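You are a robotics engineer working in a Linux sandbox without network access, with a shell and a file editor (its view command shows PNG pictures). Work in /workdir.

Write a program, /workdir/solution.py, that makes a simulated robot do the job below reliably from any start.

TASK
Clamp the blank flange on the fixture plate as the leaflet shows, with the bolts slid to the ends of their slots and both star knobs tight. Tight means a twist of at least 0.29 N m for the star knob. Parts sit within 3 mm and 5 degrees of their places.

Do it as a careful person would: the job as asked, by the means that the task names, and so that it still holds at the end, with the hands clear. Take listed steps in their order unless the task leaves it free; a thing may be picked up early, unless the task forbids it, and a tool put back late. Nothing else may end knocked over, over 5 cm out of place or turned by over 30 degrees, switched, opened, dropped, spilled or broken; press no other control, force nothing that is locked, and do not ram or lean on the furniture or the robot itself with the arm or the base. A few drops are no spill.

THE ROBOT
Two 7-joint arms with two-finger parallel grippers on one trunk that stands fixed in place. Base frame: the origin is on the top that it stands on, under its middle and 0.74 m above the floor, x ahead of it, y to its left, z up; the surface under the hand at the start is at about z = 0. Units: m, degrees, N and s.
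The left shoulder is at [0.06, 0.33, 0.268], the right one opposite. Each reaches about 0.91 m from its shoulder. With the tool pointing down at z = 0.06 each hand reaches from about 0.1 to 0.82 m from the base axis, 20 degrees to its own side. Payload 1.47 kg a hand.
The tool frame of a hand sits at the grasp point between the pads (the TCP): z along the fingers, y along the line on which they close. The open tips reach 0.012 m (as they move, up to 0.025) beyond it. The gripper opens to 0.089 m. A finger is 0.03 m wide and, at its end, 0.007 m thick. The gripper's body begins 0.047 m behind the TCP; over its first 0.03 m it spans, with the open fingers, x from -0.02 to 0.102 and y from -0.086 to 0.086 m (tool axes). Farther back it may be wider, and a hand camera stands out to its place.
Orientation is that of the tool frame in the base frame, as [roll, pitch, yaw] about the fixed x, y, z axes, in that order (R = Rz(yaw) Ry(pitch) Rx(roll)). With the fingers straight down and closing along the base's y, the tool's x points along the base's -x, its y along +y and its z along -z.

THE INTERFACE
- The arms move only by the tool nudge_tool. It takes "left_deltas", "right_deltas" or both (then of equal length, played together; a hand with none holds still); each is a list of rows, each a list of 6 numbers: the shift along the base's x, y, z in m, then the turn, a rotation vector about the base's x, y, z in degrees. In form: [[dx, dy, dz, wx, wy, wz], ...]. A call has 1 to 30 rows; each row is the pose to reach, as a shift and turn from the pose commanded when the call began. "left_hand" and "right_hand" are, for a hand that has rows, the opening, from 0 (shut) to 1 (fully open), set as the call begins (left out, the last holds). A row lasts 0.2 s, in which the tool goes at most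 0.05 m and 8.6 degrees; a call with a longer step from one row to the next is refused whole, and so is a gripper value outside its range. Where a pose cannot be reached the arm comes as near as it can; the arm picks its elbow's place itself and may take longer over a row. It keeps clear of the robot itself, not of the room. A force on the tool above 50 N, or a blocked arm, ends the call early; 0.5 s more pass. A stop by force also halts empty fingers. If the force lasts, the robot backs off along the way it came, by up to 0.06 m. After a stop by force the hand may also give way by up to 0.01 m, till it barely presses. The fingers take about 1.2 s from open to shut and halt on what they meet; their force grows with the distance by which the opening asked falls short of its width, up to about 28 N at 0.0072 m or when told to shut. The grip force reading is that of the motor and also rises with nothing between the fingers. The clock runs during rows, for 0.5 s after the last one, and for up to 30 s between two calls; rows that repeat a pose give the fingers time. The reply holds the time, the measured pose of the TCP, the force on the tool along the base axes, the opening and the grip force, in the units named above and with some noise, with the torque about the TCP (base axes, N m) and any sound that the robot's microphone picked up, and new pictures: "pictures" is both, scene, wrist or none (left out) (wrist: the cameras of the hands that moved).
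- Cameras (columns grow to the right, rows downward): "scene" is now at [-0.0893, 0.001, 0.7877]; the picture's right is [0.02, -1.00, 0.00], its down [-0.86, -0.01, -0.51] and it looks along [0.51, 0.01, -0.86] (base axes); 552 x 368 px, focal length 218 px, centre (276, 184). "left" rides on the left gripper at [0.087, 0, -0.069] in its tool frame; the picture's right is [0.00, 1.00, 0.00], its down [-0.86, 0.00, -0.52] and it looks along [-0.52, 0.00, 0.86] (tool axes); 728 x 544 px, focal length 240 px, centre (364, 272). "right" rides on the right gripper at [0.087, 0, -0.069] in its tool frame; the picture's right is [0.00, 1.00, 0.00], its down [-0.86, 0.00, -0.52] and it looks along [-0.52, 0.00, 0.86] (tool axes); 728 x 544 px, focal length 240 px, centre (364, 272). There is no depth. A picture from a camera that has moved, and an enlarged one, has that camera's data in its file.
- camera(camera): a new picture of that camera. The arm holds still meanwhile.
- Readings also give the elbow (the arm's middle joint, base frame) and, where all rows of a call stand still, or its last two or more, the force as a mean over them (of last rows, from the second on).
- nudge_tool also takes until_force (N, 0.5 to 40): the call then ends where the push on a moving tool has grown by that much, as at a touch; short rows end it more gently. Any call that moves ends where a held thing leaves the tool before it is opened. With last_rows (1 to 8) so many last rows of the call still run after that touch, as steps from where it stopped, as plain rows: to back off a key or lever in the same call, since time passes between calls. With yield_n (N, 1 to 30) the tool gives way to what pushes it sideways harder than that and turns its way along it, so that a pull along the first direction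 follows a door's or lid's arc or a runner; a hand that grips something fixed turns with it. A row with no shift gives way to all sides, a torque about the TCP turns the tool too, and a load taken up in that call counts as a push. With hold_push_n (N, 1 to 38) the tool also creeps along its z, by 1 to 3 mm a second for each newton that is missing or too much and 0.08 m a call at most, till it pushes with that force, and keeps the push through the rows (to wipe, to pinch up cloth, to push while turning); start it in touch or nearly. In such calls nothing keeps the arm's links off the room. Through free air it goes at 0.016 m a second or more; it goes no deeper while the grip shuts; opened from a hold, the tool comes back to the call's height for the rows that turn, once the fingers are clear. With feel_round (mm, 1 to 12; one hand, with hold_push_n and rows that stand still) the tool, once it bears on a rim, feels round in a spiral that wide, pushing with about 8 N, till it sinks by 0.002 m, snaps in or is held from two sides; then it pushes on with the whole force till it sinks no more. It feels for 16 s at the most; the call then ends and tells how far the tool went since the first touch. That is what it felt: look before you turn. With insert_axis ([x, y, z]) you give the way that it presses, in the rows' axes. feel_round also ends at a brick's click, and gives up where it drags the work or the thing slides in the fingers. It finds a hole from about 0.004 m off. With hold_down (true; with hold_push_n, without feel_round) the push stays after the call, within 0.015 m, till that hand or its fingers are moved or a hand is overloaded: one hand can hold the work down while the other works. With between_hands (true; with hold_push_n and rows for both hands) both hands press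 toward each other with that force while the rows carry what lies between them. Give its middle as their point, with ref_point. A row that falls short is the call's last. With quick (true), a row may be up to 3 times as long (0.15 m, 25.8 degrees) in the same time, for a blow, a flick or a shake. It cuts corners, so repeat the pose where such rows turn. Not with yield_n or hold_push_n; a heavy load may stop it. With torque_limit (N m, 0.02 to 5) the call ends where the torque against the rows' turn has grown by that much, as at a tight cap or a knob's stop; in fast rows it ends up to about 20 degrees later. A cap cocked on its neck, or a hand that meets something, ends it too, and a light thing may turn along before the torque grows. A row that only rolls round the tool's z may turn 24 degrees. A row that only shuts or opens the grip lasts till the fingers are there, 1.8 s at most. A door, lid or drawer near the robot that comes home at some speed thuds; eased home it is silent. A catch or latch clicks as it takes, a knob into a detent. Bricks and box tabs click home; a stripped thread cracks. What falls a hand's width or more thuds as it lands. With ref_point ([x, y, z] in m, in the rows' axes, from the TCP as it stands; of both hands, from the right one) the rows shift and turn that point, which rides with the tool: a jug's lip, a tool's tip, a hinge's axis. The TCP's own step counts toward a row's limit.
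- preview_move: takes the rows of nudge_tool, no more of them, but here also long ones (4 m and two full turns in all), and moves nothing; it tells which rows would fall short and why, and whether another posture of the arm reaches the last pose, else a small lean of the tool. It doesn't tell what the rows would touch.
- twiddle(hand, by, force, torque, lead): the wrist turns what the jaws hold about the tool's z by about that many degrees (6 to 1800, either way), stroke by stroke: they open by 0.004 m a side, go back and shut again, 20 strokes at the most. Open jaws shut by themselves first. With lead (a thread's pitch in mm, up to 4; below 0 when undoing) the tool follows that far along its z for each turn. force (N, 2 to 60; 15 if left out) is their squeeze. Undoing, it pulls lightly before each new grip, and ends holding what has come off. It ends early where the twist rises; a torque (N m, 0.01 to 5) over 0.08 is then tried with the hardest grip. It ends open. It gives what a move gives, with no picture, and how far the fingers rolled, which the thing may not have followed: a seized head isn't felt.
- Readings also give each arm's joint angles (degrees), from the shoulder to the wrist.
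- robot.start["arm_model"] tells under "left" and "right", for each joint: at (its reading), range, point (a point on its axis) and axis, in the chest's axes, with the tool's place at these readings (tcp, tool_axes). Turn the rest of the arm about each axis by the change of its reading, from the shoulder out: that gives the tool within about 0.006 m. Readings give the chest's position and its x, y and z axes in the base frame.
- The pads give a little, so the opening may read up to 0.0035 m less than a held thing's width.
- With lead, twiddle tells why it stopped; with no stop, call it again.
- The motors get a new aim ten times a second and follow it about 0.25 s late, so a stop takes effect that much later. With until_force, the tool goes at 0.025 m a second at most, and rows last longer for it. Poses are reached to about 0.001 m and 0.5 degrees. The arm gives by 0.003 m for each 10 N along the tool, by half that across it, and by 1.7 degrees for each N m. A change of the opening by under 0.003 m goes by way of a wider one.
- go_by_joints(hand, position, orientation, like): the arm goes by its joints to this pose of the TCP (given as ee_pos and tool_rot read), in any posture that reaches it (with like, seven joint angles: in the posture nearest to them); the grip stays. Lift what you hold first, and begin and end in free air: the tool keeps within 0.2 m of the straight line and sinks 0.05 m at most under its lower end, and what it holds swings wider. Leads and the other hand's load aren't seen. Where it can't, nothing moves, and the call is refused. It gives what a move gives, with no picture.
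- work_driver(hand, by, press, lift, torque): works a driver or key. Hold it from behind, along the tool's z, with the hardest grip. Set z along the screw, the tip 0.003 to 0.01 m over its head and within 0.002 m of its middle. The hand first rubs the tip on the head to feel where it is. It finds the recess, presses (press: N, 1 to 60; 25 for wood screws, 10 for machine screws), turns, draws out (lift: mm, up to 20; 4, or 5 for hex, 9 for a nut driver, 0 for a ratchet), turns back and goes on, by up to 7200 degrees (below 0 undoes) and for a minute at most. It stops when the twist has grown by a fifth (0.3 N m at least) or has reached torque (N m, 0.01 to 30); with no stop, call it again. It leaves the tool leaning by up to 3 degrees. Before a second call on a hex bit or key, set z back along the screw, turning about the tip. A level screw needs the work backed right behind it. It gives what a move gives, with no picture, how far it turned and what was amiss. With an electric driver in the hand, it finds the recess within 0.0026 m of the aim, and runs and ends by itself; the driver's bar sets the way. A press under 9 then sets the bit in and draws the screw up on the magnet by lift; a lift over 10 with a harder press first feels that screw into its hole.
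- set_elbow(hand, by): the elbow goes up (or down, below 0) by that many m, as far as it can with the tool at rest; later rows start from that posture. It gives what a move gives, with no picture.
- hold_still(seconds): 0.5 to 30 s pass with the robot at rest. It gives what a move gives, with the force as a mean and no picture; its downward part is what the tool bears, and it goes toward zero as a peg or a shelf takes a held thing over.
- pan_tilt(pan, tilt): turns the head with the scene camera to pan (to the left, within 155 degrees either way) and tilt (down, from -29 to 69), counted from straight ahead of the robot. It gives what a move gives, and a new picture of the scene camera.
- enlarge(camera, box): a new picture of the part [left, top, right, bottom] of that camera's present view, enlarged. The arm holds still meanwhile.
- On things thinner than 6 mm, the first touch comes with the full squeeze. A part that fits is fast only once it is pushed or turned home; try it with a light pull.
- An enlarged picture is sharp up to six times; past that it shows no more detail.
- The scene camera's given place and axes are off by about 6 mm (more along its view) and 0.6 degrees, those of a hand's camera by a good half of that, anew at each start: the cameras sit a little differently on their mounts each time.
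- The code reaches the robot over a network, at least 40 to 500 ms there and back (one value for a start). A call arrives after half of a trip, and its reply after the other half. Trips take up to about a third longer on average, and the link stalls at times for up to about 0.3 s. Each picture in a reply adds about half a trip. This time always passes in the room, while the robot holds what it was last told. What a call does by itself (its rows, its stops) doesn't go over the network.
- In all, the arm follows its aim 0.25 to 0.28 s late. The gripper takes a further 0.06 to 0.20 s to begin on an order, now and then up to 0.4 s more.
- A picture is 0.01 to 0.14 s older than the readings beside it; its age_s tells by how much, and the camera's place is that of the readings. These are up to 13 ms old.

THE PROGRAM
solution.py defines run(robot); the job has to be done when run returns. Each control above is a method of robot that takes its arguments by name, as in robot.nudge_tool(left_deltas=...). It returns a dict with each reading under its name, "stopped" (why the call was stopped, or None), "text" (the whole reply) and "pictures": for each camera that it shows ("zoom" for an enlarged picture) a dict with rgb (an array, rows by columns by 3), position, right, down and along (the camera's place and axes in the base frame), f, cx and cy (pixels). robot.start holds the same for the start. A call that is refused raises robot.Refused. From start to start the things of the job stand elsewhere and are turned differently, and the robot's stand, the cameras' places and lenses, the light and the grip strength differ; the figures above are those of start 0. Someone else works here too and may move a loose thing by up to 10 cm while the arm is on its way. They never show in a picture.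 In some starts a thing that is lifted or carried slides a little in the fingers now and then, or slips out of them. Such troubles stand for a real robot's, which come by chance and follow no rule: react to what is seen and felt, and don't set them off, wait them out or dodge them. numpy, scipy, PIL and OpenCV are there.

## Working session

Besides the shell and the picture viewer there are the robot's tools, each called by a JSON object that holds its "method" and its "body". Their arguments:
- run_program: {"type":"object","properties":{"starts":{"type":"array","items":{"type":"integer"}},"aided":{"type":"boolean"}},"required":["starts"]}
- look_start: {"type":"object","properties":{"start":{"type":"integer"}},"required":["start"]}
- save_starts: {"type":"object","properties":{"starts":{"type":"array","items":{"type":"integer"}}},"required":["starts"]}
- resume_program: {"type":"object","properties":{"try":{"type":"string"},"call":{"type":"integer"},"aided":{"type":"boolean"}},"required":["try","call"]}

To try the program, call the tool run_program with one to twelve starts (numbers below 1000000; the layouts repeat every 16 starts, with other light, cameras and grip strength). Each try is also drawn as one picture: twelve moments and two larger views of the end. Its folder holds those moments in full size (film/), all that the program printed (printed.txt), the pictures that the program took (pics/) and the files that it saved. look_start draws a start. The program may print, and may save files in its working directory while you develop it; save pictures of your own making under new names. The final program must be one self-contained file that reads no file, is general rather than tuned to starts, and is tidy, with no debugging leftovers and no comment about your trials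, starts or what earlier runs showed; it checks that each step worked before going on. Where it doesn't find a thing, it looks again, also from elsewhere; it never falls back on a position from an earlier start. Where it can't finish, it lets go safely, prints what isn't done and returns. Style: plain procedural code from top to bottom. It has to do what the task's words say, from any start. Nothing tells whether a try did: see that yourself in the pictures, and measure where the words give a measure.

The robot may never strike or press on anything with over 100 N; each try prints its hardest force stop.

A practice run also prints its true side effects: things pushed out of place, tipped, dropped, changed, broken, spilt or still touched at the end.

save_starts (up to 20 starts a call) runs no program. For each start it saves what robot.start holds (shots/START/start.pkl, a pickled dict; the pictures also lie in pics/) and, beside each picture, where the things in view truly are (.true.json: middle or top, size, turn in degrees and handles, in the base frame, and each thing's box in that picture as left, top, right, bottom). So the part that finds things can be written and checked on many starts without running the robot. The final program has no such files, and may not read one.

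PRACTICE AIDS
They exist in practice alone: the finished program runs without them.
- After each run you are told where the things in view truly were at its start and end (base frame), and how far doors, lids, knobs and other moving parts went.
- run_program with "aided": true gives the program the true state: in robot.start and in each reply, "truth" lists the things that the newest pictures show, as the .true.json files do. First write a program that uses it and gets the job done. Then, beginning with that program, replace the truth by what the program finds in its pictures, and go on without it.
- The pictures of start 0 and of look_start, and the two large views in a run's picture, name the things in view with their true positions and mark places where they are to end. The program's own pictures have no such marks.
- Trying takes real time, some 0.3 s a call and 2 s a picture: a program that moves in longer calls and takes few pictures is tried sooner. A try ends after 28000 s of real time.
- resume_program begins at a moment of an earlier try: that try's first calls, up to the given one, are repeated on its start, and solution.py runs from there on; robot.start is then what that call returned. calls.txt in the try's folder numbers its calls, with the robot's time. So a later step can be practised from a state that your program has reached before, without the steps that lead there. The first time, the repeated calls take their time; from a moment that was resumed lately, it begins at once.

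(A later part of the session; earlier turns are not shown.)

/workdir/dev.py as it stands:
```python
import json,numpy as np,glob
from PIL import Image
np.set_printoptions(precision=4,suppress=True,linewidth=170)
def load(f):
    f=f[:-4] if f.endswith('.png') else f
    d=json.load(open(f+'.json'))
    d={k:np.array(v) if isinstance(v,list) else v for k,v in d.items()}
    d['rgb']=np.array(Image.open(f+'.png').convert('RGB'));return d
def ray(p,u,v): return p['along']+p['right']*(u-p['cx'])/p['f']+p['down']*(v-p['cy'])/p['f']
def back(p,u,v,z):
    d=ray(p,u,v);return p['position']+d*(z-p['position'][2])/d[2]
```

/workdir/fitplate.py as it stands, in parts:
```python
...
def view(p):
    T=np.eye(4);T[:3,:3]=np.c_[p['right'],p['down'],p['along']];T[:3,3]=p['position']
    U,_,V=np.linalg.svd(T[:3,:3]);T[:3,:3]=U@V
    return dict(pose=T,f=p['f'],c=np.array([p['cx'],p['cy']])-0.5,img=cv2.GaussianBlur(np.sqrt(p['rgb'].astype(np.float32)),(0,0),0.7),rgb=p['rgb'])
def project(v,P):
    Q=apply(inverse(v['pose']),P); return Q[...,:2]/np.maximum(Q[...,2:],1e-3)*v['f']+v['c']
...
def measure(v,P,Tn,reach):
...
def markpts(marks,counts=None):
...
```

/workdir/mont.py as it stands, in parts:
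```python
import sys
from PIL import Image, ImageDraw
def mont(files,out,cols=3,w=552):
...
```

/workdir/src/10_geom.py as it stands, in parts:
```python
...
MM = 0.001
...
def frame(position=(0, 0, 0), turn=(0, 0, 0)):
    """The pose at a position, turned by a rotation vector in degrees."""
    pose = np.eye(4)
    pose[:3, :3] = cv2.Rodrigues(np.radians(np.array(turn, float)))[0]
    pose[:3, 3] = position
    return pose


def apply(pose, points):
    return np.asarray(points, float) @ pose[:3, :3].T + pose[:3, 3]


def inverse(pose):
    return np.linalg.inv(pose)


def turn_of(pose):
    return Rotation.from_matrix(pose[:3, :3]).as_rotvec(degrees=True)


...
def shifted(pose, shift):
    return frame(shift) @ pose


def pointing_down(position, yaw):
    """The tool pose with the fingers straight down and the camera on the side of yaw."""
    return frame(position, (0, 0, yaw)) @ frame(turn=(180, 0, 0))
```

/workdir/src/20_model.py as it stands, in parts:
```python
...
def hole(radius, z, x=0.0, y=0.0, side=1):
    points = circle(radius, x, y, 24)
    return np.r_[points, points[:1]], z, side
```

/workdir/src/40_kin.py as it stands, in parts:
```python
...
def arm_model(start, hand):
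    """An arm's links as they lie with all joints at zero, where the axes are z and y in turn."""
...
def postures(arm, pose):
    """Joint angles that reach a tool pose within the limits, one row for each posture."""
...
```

```bash
cd /workdir; cat > devrun.py <<'E'
import pickle
ST={}
LOG=[]
def upd(r):
    ST.update({k:v for k,v in r.items() if k!='pictures'}); return r
def tool(h):
    T=frame(ST[h+'_ee_pos']);T[:3,:3]=Rotation.from_euler('xyz',ST[h+'_tool_rot'],degrees=True).as_matrix();return T
def best(h,T,flip=None):
    a=arm_model(START[0],h);Q=postures(a,T)
    if flip is not None: Q=Q[(Q[:,5]<0)==flip]
    if not len(Q): return None
    c=np.abs(Q[:,2])+np.abs(Q[:,4])+np.abs(Q[:,0])*.3+np.maximum(0,-Q[:,1]-40)*2
    return Q[c.argmin()]
def gj(robot,h,T,flip=None):
    q=best(h,T,flip)
    if q is None: print('no posture',T[:3,3]);return False
    t=ST['time']
    try:
        r=upd(robot.go_by_joints(hand=h,position=T[:3,3].tolist(),orientation=Rotation.from_matrix(T[:3,:3]).as_euler('xyz',degrees=True).tolist(),like=q.tolist()))
    except robot.Refused as e:
        print('refused',T[:3,3],q.round(),e);return False
    print('gj',h,round(r['time']-t,1),'s err',((tool(h)-T)[:3,3]*1000).round(1),turn_of(tool(h)@inverse(T)).round(1),q.round(),r[h+'_joint angles'],r['stopped'])
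    return True
START=[]
MOUNT=np.eye(4);MOUNT[:3,:3]=np.array([[0,1,0],[-0.8569,0,-0.5155],[-0.5155,0,0.8569]]).T;MOUNT[:3,3]=[0.087,0,-0.069]
def shoot(robot,h,tag,point=None,size=None):
    if point is None: p=robot.camera(camera=h)['pictures'][h]
    else:
        c=apply(inverse(tool(h)@MOUNT),point);u=c[:2]/c[2]*240.1+[364,272];w=max(61,size/c[2]*240)
        u=np.clip(u,[w,w*.747],[728-w,544-w*.747])
        p=robot.enlarge(camera=h,box=[float(u[0]-w),float(u[1]-w*.747),float(u[0]+w),float(u[1]+w*.747)])['pictures']['zoom']
    LOG.append((tag,h,p,tool(h)));pickle.dump(LOG,open('log.pkl','wb'))
def aim(point,yaw,tilt,dist):
    T=pointing_down((0,0,0),yaw)@frame(turn=(0,tilt,0));C=T@MOUNT
    return shifted(T,np.array(point)-C[:3,2]*dist-C[:3,3])
E
cat src/10_geom.py src/40_kin.py devrun.py - > solution.py <<'E'
def run(robot):
    upd(robot.start);START.append(robot.start)
    c=[0.335,0.07,0.034]
    for h,o,sg in (('right','left',1),('left','right',-1)):
        gj(robot,o,pointing_down((0.15,sg*0.68,0.3),sg*75))
        for yaw,tilt in ((0,0),(90,0),(-90,0),(0,-20),(0,31),(90,31),(-90,31),(90,-20),(-90,-20),(160*sg,0)):
            if gj(robot,h,aim(c,yaw,tilt,0.29)):
                upd(robot.hold_still(seconds=0.5));shoot(robot,h,'plate');
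                if h=='right': shoot(robot,h,'plate',c,0.13)
        things={'right':[('bolt',[0.377,-0.215,0.039],(0,90,-90)),('strap',[0.363,-0.321,0.007],(0,90,-90)),('washer',[0.509,-0.327,0.004],(0,90,-90)),('knob',[0.17,-0.248,0.015],(0,30,60)),('plug',[0.177,0.086,0.023],(0,-60,60))],
                'left':[('post',[0.369,0.296,0.02],(0,90,-90)),('flange',[0.459,0.442,0.016],(0,90,-90))]}[h]
        for name,p,yaws in things:
            for yaw,tilt,d in zip(yaws,(10,-15,-30),(0.22,0.26,0.28)):
                T=aim(p,yaw,tilt,d)
                if T[2,3]<0.125: T=shifted(T,(0,0,0.125-T[2,3]))
                if gj(robot,h,T):
                    upd(robot.hold_still(seconds=0.5));shoot(robot,h,name,p,0.1 if name=='flange' else 0.06)
        gj(robot,h,aim([0,0,0.1],0,-25,0.4));shoot(robot,h,'mast')
E
```

```text
(no output)
```

{"method": "run_program", "body": {"starts": [0]}}

```text
start 0: the program ran to its end; ended at 191 s after 139 calls; force stops 0; side effects: none; picture: runs/006_start0/film.png
truly, at the start (base frame, m): centring plug middle [0.177, 0.086, 0.023], turned 138.0 degrees; blank flange middle [0.459, 0.442, 0.016], turned 14.0 degrees; heel post middle [0.369, 0.296, 0.02], turned -12.0 degrees; slot bolt middle [0.362, -0.402, 0.039], turned -164.0 degrees; clamp strap middle [0.513, -0.228, 0.007], turned 117.0 degrees; thick washer middle [0.429, -0.09, 0.004], turned -49.0 degrees; heel post middle [0.194, 0.296, 0.02], turned -94.0 degrees; slot bolt middle [0.377, -0.215, 0.039], turned 136.0 degrees; clamp strap middle [0.363, -0.321, 0.007], turned -175.0 degrees; thick washer middle [0.509, -0.327, 0.004], turned 34.0 degrees; star knob middle [0.17, -0.248, 0.015], turned 35.0 degrees; star knob middle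 [0.198, -0.332, 0.015], turned -132.0 degrees; leaflet middle [0.607, 0.069, 0.133], turned -95.0 degrees; pin holder middle [0.265, 0.37, 0.011], turned -90.0 degrees
truly, at the end (base frame, m): centring plug middle [0.177, 0.086, 0.023], turned 138.0 degrees; blank flange middle [0.459, 0.442, 0.016], turned 14.0 degrees; heel post middle [0.369, 0.296, 0.02], turned -12.0 degrees; slot bolt middle [0.362, -0.402, 0.039], turned -164.0 degrees; clamp strap middle [0.513, -0.228, 0.007], turned 117.0 degrees; heel post middle [0.194, 0.296, 0.02], turned -94.0 degrees; slot bolt middle [0.377, -0.215, 0.039], turned 136.0 degrees; clamp strap middle [0.363, -0.321, 0.007], turned -175.0 degrees; thick washer middle [0.509, -0.327, 0.004], turned 34.0 degrees; star knob middle [0.17, -0.248, 0.015], turned 35.0 degrees; star knob middle [0.198, -0.332, 0.015], turned -132.0 degrees; leaflet middle [0.607, 0.069, 0.133], turned -95.0 degrees
8.2] None
gj right 3.6 s err [-0.3  0.1 -0.2] [-0.2 -0.1  0. ] [-74. -23.  -1. 127.  -1.  75.   0.] [-71.5, -23.1, -3.4, 127.7, -1.4, 75.2, 0.7] None
gj left 2.8 s err [-0.2  0.1 -0.3] [ 0.  -0.1  0. ] [ 24.  -7.  13. 127.   2.  60.  36.] [22.7, -7.6, 14.4, 127.6, 2.1, 59.8, 35.9] None
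gj left 2.8 s err [0.  0.3 0.3] [-0.  -0.2 -0. ] [ 31. -25.   4. 143.   2.  61. 124.] [28.9, -25.1, 6.2, 143.5, 2.9, 61.4, 123.2] None
gj left 4.3 s err [ 0.1 -0.1 -0. ] [0.1 0.3 0. ] [ 53.  -8.  -4. 128.  -1.  60. -40.] [52.8, -7.5, -3.2, 127.6, -0.4, 60.2, -40.1] None
gj left 2.3 s err [ 0.4  0.3 -0.1] [-0.3  0.   0. ] [ 18.  17.  13. 102.   6.  79.  28.] [17.7, 17.2, 12.3, 102.0, 6.6, 78.6, 27.6] None
gj left 2.2 s err [-0.4  0.5 -0.5] [-0.  -0.1 -0.2] [ 31. -40.  29. 158. -11.  41.  64.] [30.5, -40.0, 29.4, 157.9, -10.9, 40.9, 63.8] None
gj left 2.9 s err [ 0.2  0.1 -0. ] [ 0.1 -0.1  0.2] [ 48.   9.   9. 107. -17.  91. 152.] [48.3, 9.4, 9.5, 107.2, -17.4, 90.8, 152.3] None
gj left 5.7 s err [ 0.3  0.2 -0. ] [ 0.1  0.1 -0.1] [ 23. -33.   1. 154.  38.  51. -88.] [24.4, -32.4, 0.0, 154.0, 37.1, 51.0, -87.5] None
gj left 4.6 s err [ 0.   0.1 -0.1] [-0.1 -0.2 -0. ] [ 17. -34.  -2. 158.  23.  53.  92.] [15.8, -34.3, -0.6, 158.3, 24.0, 52.9, 91.1] None
gj left 3.4 s err [-0.3  0.2 -0. ] [-0.1  0.1 -0.2] [ 62.  16.  -4. 103.  -9.  78. -28.] [60.2, 15.8, -1.3, 103.4, -10.0, 78.2, -27.7] None
gj left 2.6 s err [ 0.2 -0.  -0.3] [ 0.   0.2 -0. ] [  51.  -21.    1.  141.    1.   61. -108.] [51.4, -21.3, 0.9, 140.5, 0.6, 60.8, -108.1] None
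gj left 3.4 s err [-0.1  0.1 -0.3] [ 0.   0.1 -0. ] [  7. -31.   0. 164.  -2.  38.   8.] [6.3, -31.0, 0.4, 163.4, -1.6, 37.7, 7.9] None
gj left 2.1 s err [ 0.2  0.4 -0.1] [-0.2  0.2  0.3] [-11. -22.  -7. 151.  14.  56.  64.] [-12.2, -21.7, -6.1, 150.8, 14.6, 56.5, 63.9] None
gj left 3.4 s err [0.1 0.  0.1] [0.3 0.1 0.1] [-50. -25.  88. 134.   0.  65. -56.] [-50.1, -22.8, 88.8, 133.6, -1.8, 65.3, -54.2] None
gj left 2.9 s err [-0.3  0.1 -0.7] [-0.1 -0.   0.1] [-15.  -8.  -2. 145.   5.  34. -20.] [-13.7, -7.7, -2.7, 144.6, 4.6, 33.6, -20.0] None
gj left 2.6 s err [0.3 0.4 0. ] [ 0.2  0.1 -0. ] [-13.   7. -19. 121.  17.  61.  48.] [-14.1, 6.8, -18.4, 121.4, 16.6, 61.4, 48.2] None
gj left 3.1 s err [-0.2  0.2  0. ] [-0.2 -0.1  0.1] [ 42.   1. -25. 134. -33.  59. -52.] [28.0, 1.0, -10.9, 134.0, -33.3, 59.2, -51.8] None
gj left 3.0 s err [-0.4  0.3 -0.4] [ 0.2 -0.2 -0.2] [ 50. -10.   1. 116.  19.  90.  48.] [47.7, -9.8, 3.2, 116.2, 19.3, 90.1, 47.8] None
```

```bash
cd /workdir; cut -c1-260 runs/006_start0/printed.txt; ls runs/006_start0
```

```text
gj left 3.6 s err [-0.9  0.4 -0.5] [-0.2 -0.   0.2] [-74. -23.  -1. 128.  -1.  75.  -0.] [-71.1, -22.7, -3.9, 127.4, -1.5, 75.5, 0.9] None
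gj right 4.5 s err [-0.1  0.1 -0.1] [-0.1 -0.2  0.1] [ 37.  11.  14. 106.  -3.  63.  52.] [39.9, 11.0, 10.9, 106.0, -2.5, 63.2, 51.6] None
gj right 2.8 s err [-0.4  0.2 -0.3] [-0.2 -0.3  0. ] [ 65.  14.  -7. 102.   2.  64. -32.] [63.8, 13.7, -4.9, 102.3, 0.9, 64.1, -31.3] None
gj right 4.5 s err [ 0.1  0.3 -0. ] [-0.2  0.2 -0. ] [ 41.  -6.   9. 126.   1.  60. 140.] [41.3, -5.3, 9.3, 125.2, 1.0, 60.4, 140.1] None
gj right 3.1 s err [0.3 0.1 0.3] [-0.2  0.2  0.1] [33. 33. 10. 78.  8. 84. 40.] [32.8, 33.7, 10.1, 77.6, 7.7, 84.4, 40.2] None
gj right 2.3 s err [ 0.3 -0.3 -0. ] [ 0.   0.1 -0.1] [ 47.  -7.  23. 132. -35.  49.  92.] [48.0, -7.3, 21.8, 131.6, -35.3, 49.7, 92.1] None
gj right 4.3 s err [-0.2 -0.2  0.4] [0.2 0.1 0.1] [ 45. -15.   2. 142.  38.  36. -72.] [44.3, -15.1, 1.9, 142.2, 38.9, 35.7, -72.4] None
gj right 5.7 s err [ 0.4 -0.1 -0.1] [ 0.1 -0.1  0.1] [ 61.  35.   5.  69. -15. 104. 156.] [61.9, 34.9, 3.8, 69.7, -14.9, 103.7, 155.7] None
gj right 4.8 s err [0.  0.2 0.1] [ 0.1 -0.1 -0.1] [ 66.  44.  -1.  60.  -8.  95. -24.] [65.8, 43.7, -0.3, 60.1, -8.0, 94.4, -23.7] None
gj right 3.8 s err [-0.  -0.5 -0.2] [-0.1  0.1 -0.2] [ 39. -19.   0. 149.  24.  40. 112.] [41.2, -19.5, -1.8, 149.1, 23.3, 39.9, 113.0] None
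gj right 5.3 s err [0.3 0.4 0.1] [0.1 0.2 0.1] [ 23.   2.  40. 118.  -2.  61. -96.] [36.1, 2.0, 26.9, 117.3, -0.8, 61.0, -96.7] None
gj right 3.5 s err [-0.4 -0.5  0. ] [ 0.2 -0.2  0. ] [ 19. -27.   2. 157.  -4.  41.  24.] [18.3, -27.1, 3.0, 157.1, -3.2, 40.4, 23.3] None
gj right 2.4 s err [-0.3  0.3  0.3] [ 0.  -0.1  0.2] [ 44.  -7.  -5. 133. -14.  64. -44.] [41.6, -7.4, -2.7, 133.2, -13.4, 64.3, -44.3] None
gj right 2.9 s err [-0.5 -0.1 -0.3] [-0.1  0.  -0.2] [-16. -16.  -5. 148.  30.  64.  52.] [-15.6, -16.4, -5.7, 147.8, 29.6, 63.3, 52.3] None
gj right 2.1 s err [-0.3  0.1 -0.4] [0.  0.  0.1] [ -1. -31.   4. 166.   3.  35.   0.] [-1.5, -31.2, 4.0, 166.1, 3.0, 35.1, -0.4] None
gj right 2.1 s err [0.2 0.7 0. ] [-0.2 -0.   0.2] [ 20. -18.   6. 150. -14.  56. -56.] [18.2, -18.0, 7.4, 149.6, -13.9, 55.5, -56.4] None
gj right 2.8 s err [-0.5 -0.1  0. ] [-0.1  0.3  0. ] [-57.  -4.  19. 140.  27.  66.  36.] [-56.0, -4.4, 18.5, 140.2, 26.8, 66.1, 36.3] None
gj right 1.9 s err [-0.4  0.2 -0.2] [ 0.   0.3 -0. ] [-64.  -0.  65. 139.   1.  32.   0.] [-34.7, -0.1, 35.1, 138.5, 0.0, 31.8, 0.4] None
gj right 2.2 s err [-0.3 -0.3  0. ] [0.1 0.1 0.2] [ -1.   8.  19. 123. -20.  56. -60.] [-0.8, 7.6, 18.4, 123.2, -20.2, 55.9, -60.3] None
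gj right 3.1 s err [0.  0.  0.4] [ 0.1 -0.  -0.1] [-36.  18.   8. 114.  26.  66.  48.] [-34.1, 17.4, 6.5, 114.0, 27.0, 66.1, 47.6] None
gj right 4.3 s err [ 0.  -0.6 -0.4] [ 0.1 -0.1  0.1] [  53.  -37.    0.  165.  169.  -47. -120.] [56.3, -37.6, -1.5, 164.9, 167.6, -47.4, -117.0] None
gj right 4.3 s err [ 0.1 -0.3 -0.4] [ 0.3 -0.2 -0.2] [ 36. -32.  -2. 158.  -0.  70.   4.] [34.7, -32.6, -1.6, 157.8, 0.2, 69.4, 3.5] None
gj right 1.5 s err [-0.2  0.2 -0.2] [0.  0.1 0. ] [ 32.  -7.  20. 140.  -2.  76.  -8.] [32.8, -6.5, 18.7, 139.7, -2.5, 76.3, -8.0] None
gj right 2.8 s err [-0.5  0.4  0.1] [ 0.   0.  -0.1] [ 19.  -3.  58. 134. -10.  45.  84.] [21.2, -3.0, 56.1, 134.3, -10.2, 45.6, 84.5] None
gj right 2.0 s err [-0.2  0.2  0.4] [-0.1  0.2 -0.1] [ 55. -17.   5. 149.  22.  43. 104.] [52.7, -17.0, 6.6, 148.6, 22.4, 43.3, 103.6] None
gj right 3.0 s err [0.6 0.7 0.4] [ 0.2 -0.1 -0. ] [ 70.  54.  -3.  49.   7. 106.   8.] [69.5, 54.1, -1.4, 49.1, 5.5, 106.3, 8.4] None
gj right 2.4 s err [-0.3 -0.3  0.3] [0.2 0.  0. ] [ 50. -10.   1. 116.  19.  90.  48.] [52.7, -10.0, -1.7, 116.5, 19.0, 89.7, 48.2] None
gj right 3.6 s err [-0.3  0.1 -0.2] [-0.2 -0.1  0. ] [-74. -23.  -1. 127.  -1.  75.   0.] [-71.5, -23.1, -3.4, 127.7, -1.4, 75.2, 0.7] None
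gj left 2.8 s err [-0.2  0.1 -0.3] [ 0.  -0.1  0. ] [ 24.  -7.  13. 127.   2.  60.  36.] [22.7, -7.6, 14.4, 127.6, 2.1, 59.8, 35.9] None
gj left 2.8 s err [0.  0.3 0.3] [-0.  -0.2 -0. ] [ 31. -25.   4. 143.   2.  61. 124.] [28.9, -25.1, 6.2, 143.5, 2.9, 61.4, 123.2] None
gj left 4.3 s err [ 0.1 -0.1 -0. ] [0.1 0.3 0. ] [ 53.  -8.  -4. 128.  -1.  60. -40.] [52.8, -7.5, -3.2, 127.6, -0.4, 60.2, -40.1] None
gj left 2.3 s err [ 0.4  0.3 -0.1] [-0.3  0.   0. ] [ 18.  17.  13. 102.   6.  79.  28.] [17.7, 17.2, 12.3, 102.0, 6.6, 78.6, 27.6] None
gj left 2.2 s err [-0.4  0.5 -0.5] [-0.  -0.1 -0.2] [ 31. -40.  29. 158. -11.  41.  64.] [30.5, -40.0, 29.4, 157.9, -10.9, 40.9, 63.8] None
gj left 2.9 s err [ 0.2  0.1 -0. ] [ 0.1 -0.1  0.2] [ 48.   9.   9. 107. -17.  91. 152.] [48.3, 9.4, 9.5, 107.2, -17.4, 90.8, 152.3] None
gj left 5.7 s err [ 0.3  0.2 -0. ] [ 0.1  0.1 -0.1] [ 23. -33.   1. 154.  38.  51. -88.] [24.4, -32.4, 0.0, 154.0, 37.1, 51.0, -87.5] None
gj left 4.6 s err [ 0.   0.1 -0.1] [-0.1 -0.2 -0. ] [ 17. -34.  -2. 158.  23.  53.  92.] [15.8, -34.3, -0.6, 158.3, 24.0, 52.9, 91.1] None
gj left 3.4 s err [-0.3  0.2 -0. ] [-0.1  0.1 -0.2] [ 62.  16.  -4. 103.  -9.  78. -28.] [60.2, 15.8, -1.3, 103.4, -10.0, 78.2, -27.7] None
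gj left 2.6 s err [ 0.2 -0.  -0.3] [ 0.   0.2 -0. ] [  51.  -21.    1.  141.    1.   61. -108.] [51.4, -21.3, 0.9, 140.5, 0.6, 60.8, -108.1] None
gj left 3.4 s err [-0.1  0.1 -0.3] [ 0.   0.1 -0. ] [  7. -31.   0. 164.  -2.  38.   8.] [6.3, -31.0, 0.4, 163.4, -1.6, 37.7, 7.9] None
gj left 2.1 s err [ 0.2  0.4 -0.1] [-0.2  0.2  0.3] [-11. -22.  -7. 151.  14.  56.  64.] [-12.2, -21.7, -6.1, 150.8, 14.6, 56.5, 63.9] None
gj left 3.4 s err [0.1 0.  0.1] [0.3 0.1 0.1] [-50. -25.  88. 134.   0.  65. -56.] [-50.1, -22.8, 88.8, 133.6, -1.8, 65.3, -54.2] None
gj left 2.9 s err [-0.3  0.1 -0.7] [-0.1 -0.   0.1] [-15.  -8.  -2. 145.   5.  34. -20.] [-13.7, -7.7, -2.7, 144.6, 4.6, 33.6, -20.0] None
gj left 2.6 s err [0.3 0.4 0. ] [ 0.2  0.1 -0. ] [-13.   7. -19. 121.  17.  61.  48.] [-14.1, 6.8, -18.4, 121.4, 16.6, 61.4, 48.2] None
gj left 3.1 s err [-0.2  0.2  0. ] [-0.2 -0.1  0.1] [ 42.   1. -25. 134. -33.  59. -52.] [28.0, 1.0, -10.9, 134.0, -33.3, 59.2, -51.8] None
gj left 3.0 s err [-0.4  0.3 -0.4] [ 0.2 -0.2 -0.2] [ 50. -10.   1. 116.  19.  90.  48.] [47.7, -9.8, 3.2, 116.2, 19.3, 90.1, 47.8] None
calls.txt
film
film.png
log.pkl
pics
printed.txt
solution.py
```

```bash
cd /workdir; cat > fit2.py <<'E'
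from fitplate import *
import pickle
L=pickle.load(open('runs/006_start0/log.pkl','rb'))
for tag,h,p,T in L[:44:3]:
    M=inverse(T)@view(p)['pose'];print(h,M[:3,3]*1000,M[:3,2],M[:3,0],p['age_s'])
def plate(d):
    H=d['H'];marks=[]
    for s in (-1,1):
        y=s*d['sy']
        marks.append(hole(d['hr'],H+d['hz'],0,s*d['hy']))
        marks.append((np.array([[-48,y-d['si']],[d['end'],y-d['si']],[d['end'],y+d['si']],[-48,y+d['si']]]),H,1))
        for e in (-1,1): marks.append((np.array([[-d['X0'],y+e*d['so']],[-56,y+e*d['so']]]),H,1))
    marks.append(hole(d['cr'],H+d['cz']))
    for x,y in ((1,0),(-1,0),(0,1),(0,-1)):
        marks.append(hole(d['pr'],d['pz'],x*d['pd'],y*d['pd']))
    X,Y,X0=d['X'],d['Y'],d['X0']
    marks.append((np.array([[-X0,d['sy']+d['so']],[-X0,Y],[X,Y],[X,-Y],[-X0,-Y],[-X0,-d['sy']-d['so']]]),H,1))
    marks.append((np.array([[-X0,d['sy']-d['so']],[-X0,-d['sy']+d['so']]]),H,1))
    return marks
L=[l for l in L if l[0]=='plate']
V=[view(l[2]) for l in L];N=[v['pose'].copy() for v in V];Hd=[6*(l[1]=='left') for l in L]
d=dict(H=34,X=74,X0=88,Y=155,sy=86.8,si=6.6,so=12.9,end=12,hr=6.2,hy=127.5,cr=10.4,pr=7.6,pz=43.3,pd=55,hz=0,cz=0)
keys=list(d);x=np.r_[0.1,-1.87,2.57,-0.2,0,0.43,np.zeros(6),0.34,0.0697,0.06,0,0,list(d.values())]
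_,_,C,Lb=markpts(plate(d))
def setup(x):
    for v,n,k in zip(V,N,Hd): v['pose']=n@frame(x[k:k+3]*MM,x[k+3:k+6])
    P,T,_,_=markpts(plate(dict(zip(keys,x[17:]))),C);F=frame((x[12],x[13],0),(0,0,x[14]))
    return apply(F,P),T@F[:3,:3].T
def proj(v,P,x):
    uv=project(v,P);r=(uv-v['c'])/v['f']
    return v['c']+r*v['f']*(1+x[15]*0.01+x[16]*0.01*(r**2).sum(1,keepdims=True))
for it,reach in enumerate((8,6,4,3,2,2,2)):
    P,T=setup(x);M=[measure(v,P,T,reach*(v['f']/240)**0.5) for v in V]
    def res(y):
        P,T=setup(y)
        return np.r_[np.concatenate([((proj(v,P,y)-m)*n).sum(1)[ok] for v,(m,n,ok) in zip(V,M)]),(y[17:]-x[17:])*0.3,y[15:17]*(1000 if it<6 else 0)]
    s=least_squares(res,x,loss='cauchy',f_scale=max(0.4,reach/6),x_scale='jac',max_nfev=6);x=s.x
    print(it,np.median(np.abs(s.fun)),x[:17],{k:round(float(v),2) for k,v in zip(keys,x[17:])})
    if it==5: np.save('cal0.npy',x)
P,T=setup(x)
for v,(m,n,ok) in zip(V,M):
    r=((proj(v,P,x)-m)*n).sum(1)[ok];A=n[ok];k=np.abs(r)<1.5;print(int(v['f']),np.median(np.abs(r)).round(2),np.linalg.lstsq(A[k],r[k])[0].round(2),end=' | ')
E
time python3 fit2.py; python3 - <<'E'
import pickle
from PIL import Image,ImageDraw
L=pickle.load(open('/workdir/runs/006_start0/log.pkl','rb'))
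L=[l for l in L if l[0]!='plate']
m=Image.new('RGB',(5*364,5*272))
for k,l in enumerate(L):
    i=Image.fromarray(l[2]['rgb']).resize((364,272),Image.LANCZOS);ImageDraw.Draw(i).text((3,3),f'{k} {l[0]}',fill=(255,255,0));m.paste(i,(k%5*364,k//5*272))
m.save('/workdir/pics/m.png')
E
```

```text
right [ 87.0405   0.4717 -68.8959] [-0.5188  0.001   0.8549] [ 0.0004  1.     -0.001 ] 0.037
right [ 86.2598   0.3599 -69.1006] [-0.5176 -0.001   0.8556] [0.0014 1.     0.0021] 0.034
right [ 86.9358   0.4568 -68.9591] [-0.5177  0.0004  0.8556] [-0.0004  1.     -0.0008] 0.048
right [ 86.4449   0.2521 -68.8463] [-0.5184  0.0005  0.8551] [ 0.0007  1.     -0.0002] 0.029
right [ 86.9246   0.0487 -68.7137] [-0.5169  0.0016  0.8561] [ 0.0004  1.     -0.0016] 0.02
right [ 86.3726  -0.0627 -68.702 ] [-0.5175 -0.0011  0.8557] [0.0004 1.     0.0015] 0.031
right [ 86.5566  -0.6754 -68.8972] [-0.516   0.0002  0.8566] [0.0004 1.     0.0001] 0.046
right [ 86.4066   0.1169 -68.8324] [-0.518  -0.0017  0.8554] [0.0001 1.     0.002 ] 0.034
right [ 86.2699   0.0234 -68.7474] [-0.518  -0.      0.8554] [0.0007 1.     0.0005] 0.037
right [ 86.5029   0.3    -68.858 ] [-0.5181 -0.0007  0.8553] [0.0007 1.     0.0012] 0.048
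right [ 86.5928   0.3554 -68.8272] [-0.5182 -0.0008  0.8552] [-0.0003  1.      0.0007] 0.041
right [ 87.3561   0.0424 -68.9823] [-0.5178  0.0014  0.8555] [ 0.0008  1.     -0.0012] 0.042
left [ 87.7006  -0.1274 -68.5003] [-0.5174 -0.0005  0.8558] [-0.0007  1.      0.0002] 0.032
left [ 88.0097  -0.4943 -69.2827] [-0.5175  0.0006  0.8557] [ 0.0003  1.     -0.0005] 0.032
left [ 85.81    -1.1799 -68.8   ] [-0.517   0.0013  0.856 ] [ 0.0007  1.     -0.0011] 0.046
0 0.6107823679756401 [ 0.0147 -1.9282  2.7649 -0.1816 -0.0152  0.4494  0.5785 -0.8454 -3.1468  0.1285  0.1428 -0.0571  0.3401  0.0697  0.0461  0.     -0.    ] {'H': 33.85, 'X': 74.12, 'X0': 83.51, 'Y': 154.77, 'sy': 86.88, 'si': 6.6, 'so': 12.9, 'end': 11.93, 'hr': 5.82, 'hy': 127.54, 'cr': 10.33, 'pr': 7.63, 'pz': 43.32, 'pd': 54.95, 'hz': -0.13, 'cz': -0.32}
1 0.5254509955504144 [ 0.0095 -1.8504  2.9705 -0.1041 -0.0226  0.4641  0.4532 -1.1551 -5.5748  0.2016  0.2336 -0.1115  0.3401  0.0697  0.044  -0.     -0.    ] {'H': 33.6, 'X': 74.19, 'X0': 84.28, 'Y': 154.78, 'sy': 86.91, 'si': 6.57, 'so': 12.83, 'end': 11.95, 'hr': 5.78, 'hy': 127.82, 'cr': 10.29, 'pr': 7.66, 'pz': 42.82, 'pd': 54.98, 'hz': -0.66, 'cz': -0.81}
2 0.4336796132635759 [  -0.2954   -1.0759 -209.3826    0.0258    0.032     0.4597   -1.4351   -0.5265 -224.2888    0.2956    0.463    -0.0282    0.3442    0.0699    0.0501    0.
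    0.    ] {'H': 33.69, 'X': 129.15, 'X0': 147.52, 'Y': 268.87, 'sy': 151.06, 'si': 11.41, 'so': 22.27, 'end': 20.62, 'hr': 10.05, 'hy': 222.22, 'cr': 17.81, 'pr': 13.31, 'pz': 50.16, 'pd': 95.47, 'hz': -1.05, 'cz': -0.88}
3 0.43710269154210946 [  -0.0436   -0.9452 -210.6181    0.0414    0.0029    0.4755   -1.4049   -0.6721 -225.5255    0.2863    0.4594    0.0056    0.3442    0.0699    0.0189    0.
   -0.    ] {'H': 33.62, 'X': 129.49, 'X0': 147.89, 'Y': 269.48, 'sy': 151.48, 'si': 11.34, 'so': 22.24, 'end': 20.58, 'hr': 10.08, 'hy': 222.8, 'cr': 17.77, 'pr': 13.33, 'pz': 50.16, 'pd': 95.71, 'hz': -1.03, 'cz': -0.87}
4 0.4264979053505308 [   0.1457   -0.7763 -211.9813    0.0617   -0.0192    0.4865   -1.2418   -0.6984 -226.9664    0.2869    0.4429    0.0224    0.3442    0.07     -0.0027   -0.
   -0.    ] {'H': 33.54, 'X': 129.88, 'X0': 148.29, 'Y': 270.17, 'sy': 151.91, 'si': 11.33, 'so': 22.25, 'end': 20.57, 'hr': 10.1, 'hy': 223.41, 'cr': 17.77, 'pr': 13.36, 'pz': 50.18, 'pd': 95.97, 'hz': -0.99, 'cz': -0.81}
5 0.42773887120833604 [   0.1059   -0.7142 -213.3809    0.0686   -0.0147    0.4827   -1.2481   -0.6118 -228.4086    0.2961    0.4441    0.0237    0.3442    0.07      0.0048   -0.
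   -0.    ] {'H': 33.51, 'X': 130.25, 'X0': 148.72, 'Y': 270.89, 'sy': 152.35, 'si': 11.36, 'so': 22.24, 'end': 20.61, 'hr': 10.12, 'hy': 224.03, 'cr': 17.81, 'pr': 13.4, 'pz': 50.24, 'pd': 96.23, 'hz': -0.98, 'cz': -0.77}
6 0.4267804378530921 [   0.1047   -0.6797 -214.2586    0.0711   -0.0145    0.4856   -1.2105   -0.6256 -229.2955    0.2948    0.4406    0.0222    0.3443    0.07      0.0021   -0.074
   -0.1415] {'H': 33.56, 'X': 130.59, 'X0': 149.08, 'Y': 271.61, 'sy': 152.74, 'si': 11.39, 'so': 22.28, 'end': 20.67, 'hr': 10.16, 'hy': 224.62, 'cr': 17.84, 'pr': 13.44, 'pz': 50.29, 'pd': 96.47, 'hz': -1.0, 'cz': -0.81}
240 0.33 [ 0.   -0.21] | 812 0.89 [-0.03 -0.32] | 240 0.45 [0.28 0.18] | 811 0.57 [0.39 0.06] | 240 0.29 [-0.16  0.05] | 811 0.34 [-0.02 -0.33] | 240 0.39 [-0.1   0.21] | 812 0.49 [-0.    0.16] | 240 0.33 [ 0.01 -0.08] | 812 0.61 [0.21 0.13] | 240 0.32 [-0.05 -0.1 ] | 812 0.73 [-0.44 -0.22] | 240 0.48 [-0.39  0.3 ] | 811 1.1 [-0.88  0.31] | 240 0.36 [ 0.12 -0.11] | 812 0.5 [ 0.1  -0.49] | 240 0.4 [-0.27  0.08] | 812 0.53 [-0.1   0.04] | 240 0.45 [0.37 0.02] | 811 0.81 [0.73 0.14] | 240 0.37 [0.08 0.3 ] | 240 0.37 [-0.22  0.22] | 240 0.36 [0.37 0.06] | 240 0.47 [0.01 0.12] | 240 0.33 [-0.01 -0.09] | 240 0.28 [-0.39 -0.05] | 240 0.35 [ 0.24 -0.14] | 240 0.55 [-0.49  0.36] | 240 0.44 [-0.   -0.16] | 240 0.44 [-0.06 -0.5 ] | 
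real	0m30.643s
user	0m32.956s
sys	0m0.890s
```

View /workdir/pics/m.png

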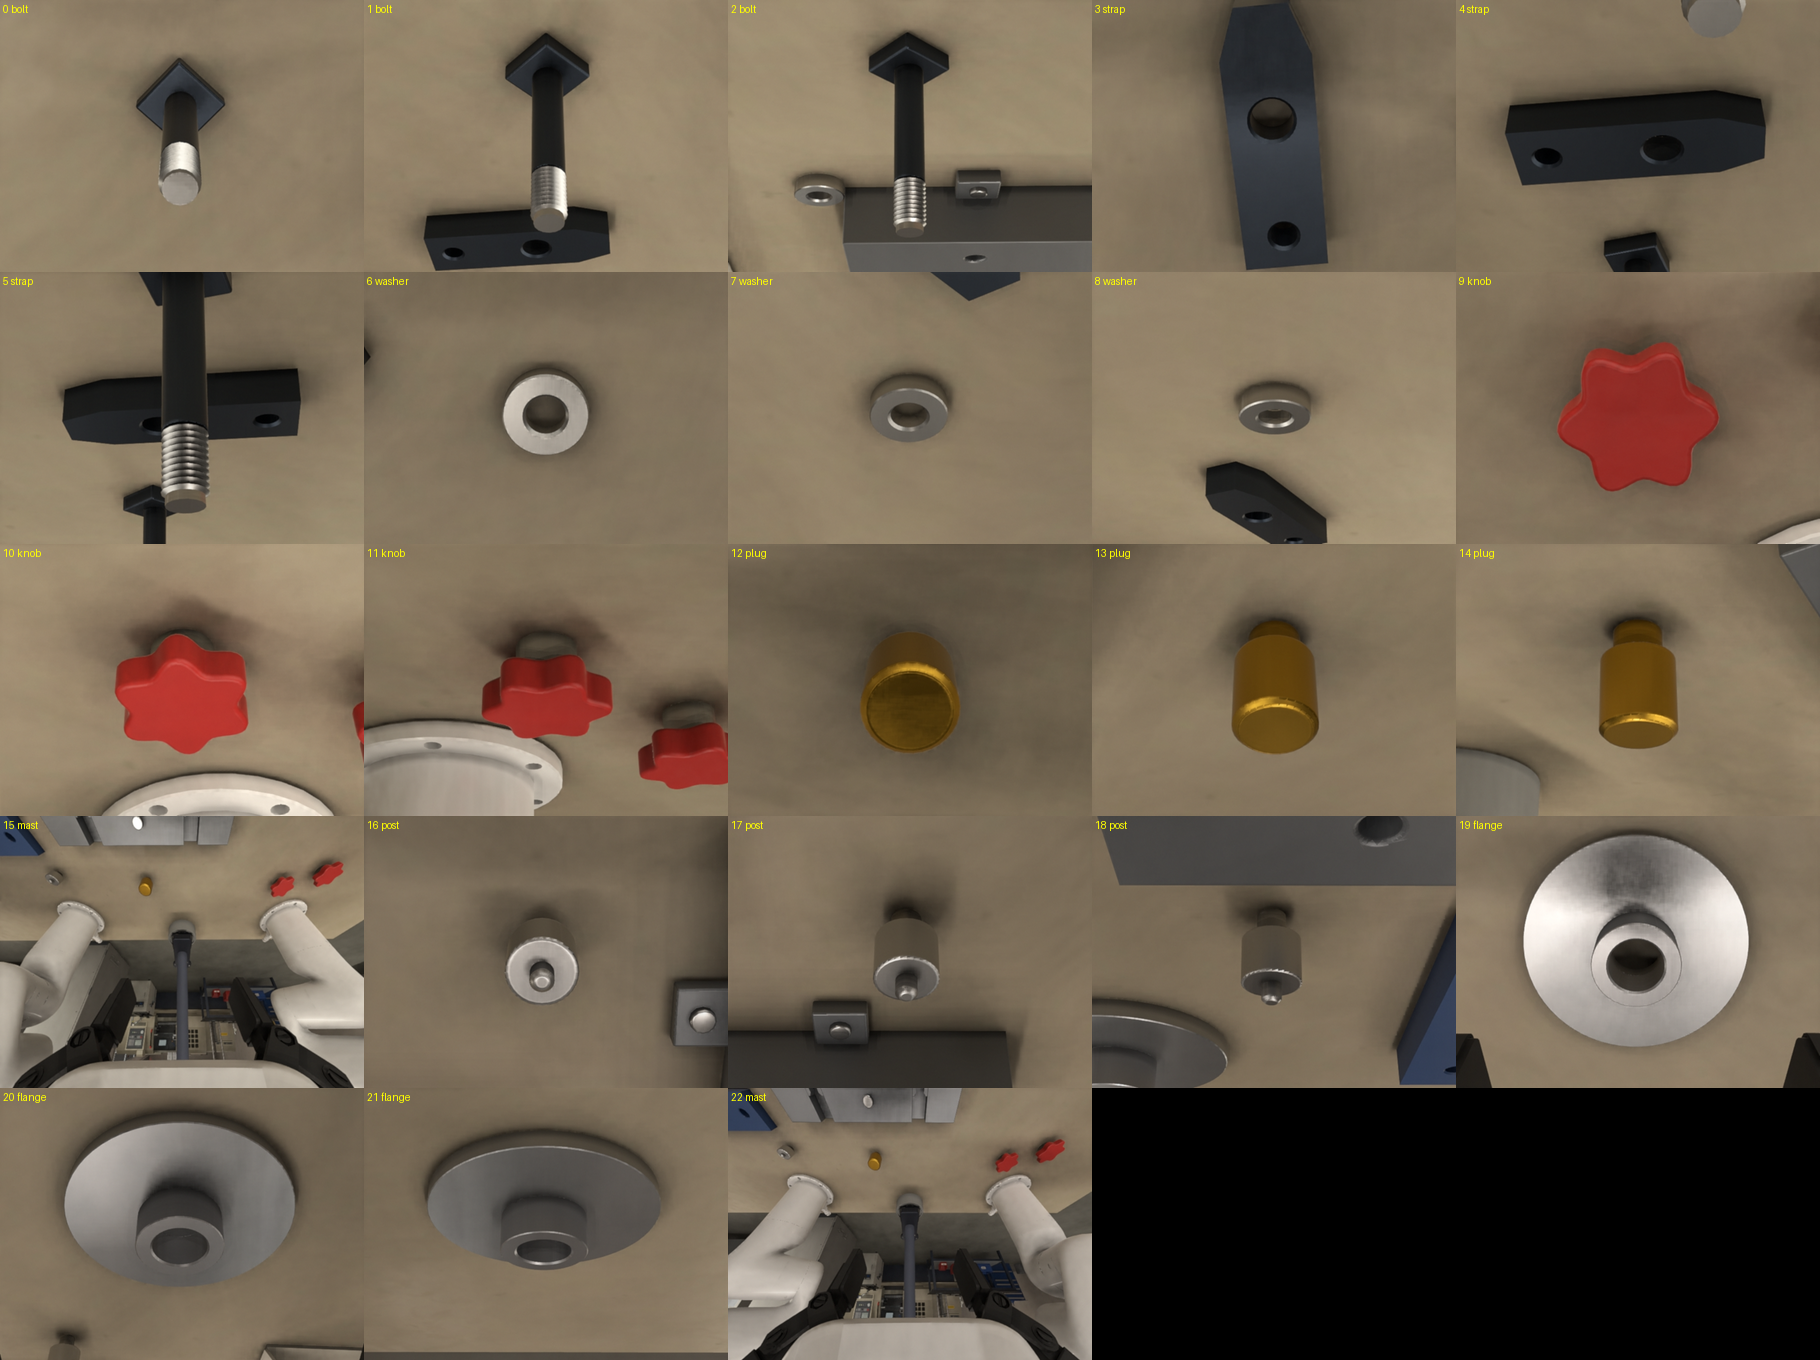

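```bash
cd /workdir; python3 - <<'E'
s=open('fit2.py').read()
s=s.replace("for tag,h,p,T in L[:44:3]:\n    M=inverse(T)@view(p)['pose'];print(h,M[:3,3]*1000,M[:3,2],M[:3,0],p['age_s'])\n","import sys\n")
s=s.replace("V=[view(l[2]) for l in L];N=[v['pose'].copy() for v in V];Hd=[6*(l[1]=='left') for l in L]",
"""V=[view(l[2]) for l in L];N=[v['pose'].copy() for v in V];Hd=[6*(l[1]=='left') for l in L]
MOUNT=frame((0.087,0,-0.069));MOUNT[:3,:3]=np.array([[0,1,0],[-0.8557,0,-0.5175],[-0.5175,0,0.8557]]).T
if sys.argv[1]=='tool': N=[l[3]@MOUNT for l in L]
V2=[view(load('runs/004_start0/pics/'+n)) for n in '025_right 026_zoom 029_right 030_zoom 034_right 035_zoom'.split()]
V+=V2;N+=[v['pose'].copy() for v in V2];Hd+=[0]*6""")
s=s.replace("X0=88","X0=88.5").replace("np.save('cal0.npy',x)","np.save('cal0%s.npy'%sys.argv[1],x)").replace("(8,6,4,3,2,2,2)","(9,7,5,3,2,2,2)")
open('fit2.py','w').write(s)
E
python3 fit2.py pic | tail -4 & python3 fit2.py tool | tail -4 > t.txt; wait; echo; echo; cat t.txt
```

```text
4 0.46340291404289197 [ 0.0696 -2.2713  3.4384 -0.1751 -0.0339  0.5308 -0.8996 -2.0122 -5.0373  0.0604  0.4998 -0.067   0.3401  0.0696 -0.0522 -0.      0.    ] {'H': 33.57, 'X': 73.95, 'X0': 84.71, 'Y': 154.8, 'sy': 86.85, 'si': 6.5, 'so': 12.7, 'end': 11.97, 'hr': 5.84, 'hy': 127.76, 'cr': 10.26, 'pr': 7.64, 'pz': 42.62, 'pd': 54.97, 'hz': -0.7, 'cz': -0.94}
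5 0.4637545046230331 [ 0.0658 -2.2829  3.4408 -0.1777 -0.0335  0.5309 -0.9046 -2.0521 -4.9964  0.0524  0.5012 -0.0643  0.3401  0.0696 -0.052  -0.      0.    ] {'H': 33.57, 'X': 73.95, 'X0': 84.7, 'Y': 154.8, 'sy': 86.85, 'si': 6.5, 'so': 12.69, 'end': 11.97, 'hr': 5.84, 'hy': 127.76, 'cr': 10.25, 'pr': 7.64, 'pz': 42.62, 'pd': 54.97, 'hz': -0.7, 'cz': -0.95}
6 0.4607791975471242 [ 0.0994 -2.1475  3.6028 -0.1522 -0.0407  0.5453 -0.8434 -1.9277 -4.716   0.074   0.4886 -0.0501  0.3401  0.0697 -0.0675 -0.2356 -0.0476] {'H': 33.66, 'X': 74.04, 'X0': 84.82, 'Y': 154.93, 'sy': 86.95, 'si': 6.51, 'so': 12.7, 'end': 11.99, 'hr': 5.83, 'hy': 127.95, 'cr': 10.23, 'pr': 7.65, 'pz': 42.67, 'pd': 55.04, 'hz': -0.75, 'cz': -0.97}
240 0.36 [-0.06  0.28] | 812 0.92 [-0.19 -0.56] | 240 0.44 [0.09 0.05] | 811 0.39 [-0.29 -0.19] | 240 0.38 [-0.18  0.11] | 811 0.34 [-0.04 -0.05] | 240 0.34 [-0.12  0.23] | 812 0.77 [-0.12 -0.73] | 240 0.33 [ 0.1  -0.13] | 812 0.42 [0.31 0.01] | 240 0.38 [0.17 0.17] | 812 0.46 [0.24 0.21] | 240 0.35 [-0.08  0.3 ] | 811 0.42 [-0.22  0.43] | 240 0.36 [0.1  0.15] | 812 0.46 [ 0.02 -0.25] | 240 0.43 [-0.23  0.31] | 812 0.64 [0.15 0.51] | 240 0.47 [0.35 0.31] | 811 0.8 [0.56 0.49] | 240 0.45 [0.17 0.61] | 240 0.69 [-0.85  0.36] | 240 0.51 [ 0.5  -0.33] | 240 0.34 [0.2  0.24] | 240 0.44 [0.28 0.2 ] | 240 0.72 [-1.    0.19] | 240 0.62 [ 0.48 -0.53] | 240 0.86 [-0.93  0.4 ] | 240 0.5 [ 0.3  -0.35] | 240 0.51 [-0.38 -0.55] | 240 0.4 [-0.11 -0.21] | 480 0.57 [-0.06 -0.75] | 240 0.4 [ 0.   -0.05] | 480 0.64 [ 0.35 -0.32] | 240 0.42 [-0.06 -0.02] | 480 0.33 [-0.09 -0.12] | 

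4 0.4105591664422361 [-0.2749 -2.2171  2.4617 -0.2314  0.0513  0.4302 -0.8819 -0.4542 -6.8696  0.3169  0.446  -0.0253  0.3402  0.0701  0.0418 -0.     -0.    ] {'H': 34.05, 'X': 74.3, 'X0': 85.21, 'Y': 155.25, 'sy': 87.18, 'si': 6.5, 'so': 12.72, 'end': 11.92, 'hr': 5.9, 'hy': 128.12, 'cr': 10.23, 'pr': 7.66, 'pz': 43.1, 'pd': 55.1, 'hz': -0.64, 'cz': -0.96}
5 0.40896031120325455 [-0.296  -2.2656  2.5122 -0.2395  0.0556  0.415  -0.9438 -0.4363 -6.8263  0.3198  0.4579 -0.0399  0.3402  0.0701  0.0589 -0.     -0.    ] {'H': 34.05, 'X': 74.3, 'X0': 85.2, 'Y': 155.22, 'sy': 87.17, 'si': 6.5, 'so': 12.72, 'end': 11.91, 'hr': 5.89, 'hy': 128.09, 'cr': 10.22, 'pr': 7.66, 'pz': 43.08, 'pd': 55.09, 'hz': -0.63, 'cz': -0.96}
6 0.4050559292437824 [-0.2442 -2.0834  2.9373 -0.21    0.0465  0.4294 -0.9421 -0.3548 -6.2931  0.3333  0.459  -0.0223  0.3402  0.0701  0.0437 -0.3345 -0.209 ] {'H': 34.17, 'X': 74.43, 'X0': 85.27, 'Y': 155.39, 'sy': 87.3, 'si': 6.52, 'so': 12.73, 'end': 11.94, 'hr': 5.86, 'hy': 128.26, 'cr': 10.21, 'pr': 7.66, 'pz': 43.17, 'pd': 55.16, 'hz': -0.64, 'cz': -1.03}
240 0.34 [0.11 0.37] | 812 0.58 [ 0.19 -0.08] | 240 0.51 [0.12 0.26] | 811 0.55 [-0.03  0.46] | 240 0.44 [-0.03  0.08] | 811 0.53 [0.15 0.  ] | 240 0.25 [-0.01  0.28] | 812 0.66 [ 0.03 -0.48] | 240 0.36 [-0.02  0.05] | 812 0.64 [0.08 0.46] | 240 0.4 [ 0.04 -0.01] | 812 0.6 [-0.2  -0.01] | 240 0.4 [0.1  0.11] | 811 0.67 [0.48 0.11] | 240 0.37 [-0.16  0.27] | 812 0.63 [-0.61 -0.01] | 240 0.43 [-0.17  0.12] | 812 0.52 [-0.26 -0.15] | 240 0.42 [ 0.13 -0.  ] | 811 0.33 [ 0.05 -0.13] | 240 0.33 [-0.15 -0.02] | 240 0.28 [-0.1 -0. ] | 240 0.33 [0.02 0.24] | 240 0.38 [-0.15  0.01] | 240 0.44 [ 0.17 -0.35] | 240 0.19 [ 0.08 -0.01] | 240 0.21 [0.02 0.12] | 240 0.3 [-0.09  0.19] | 240 0.36 [-0.27 -0.06] | 240 0.29 [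 0.22 -0.12] | 240 0.47 [-0.47 -0.22] | 480 0.89 [-0.67 -0.55] | 240 0.42 [ 0.28 -0.13] | 480 0.63 [ 0.33 -0.18] | 240 0.45 [ 0.12 -0.15] | 480 0.65 [ 0.31 -0.3 ] | 
```

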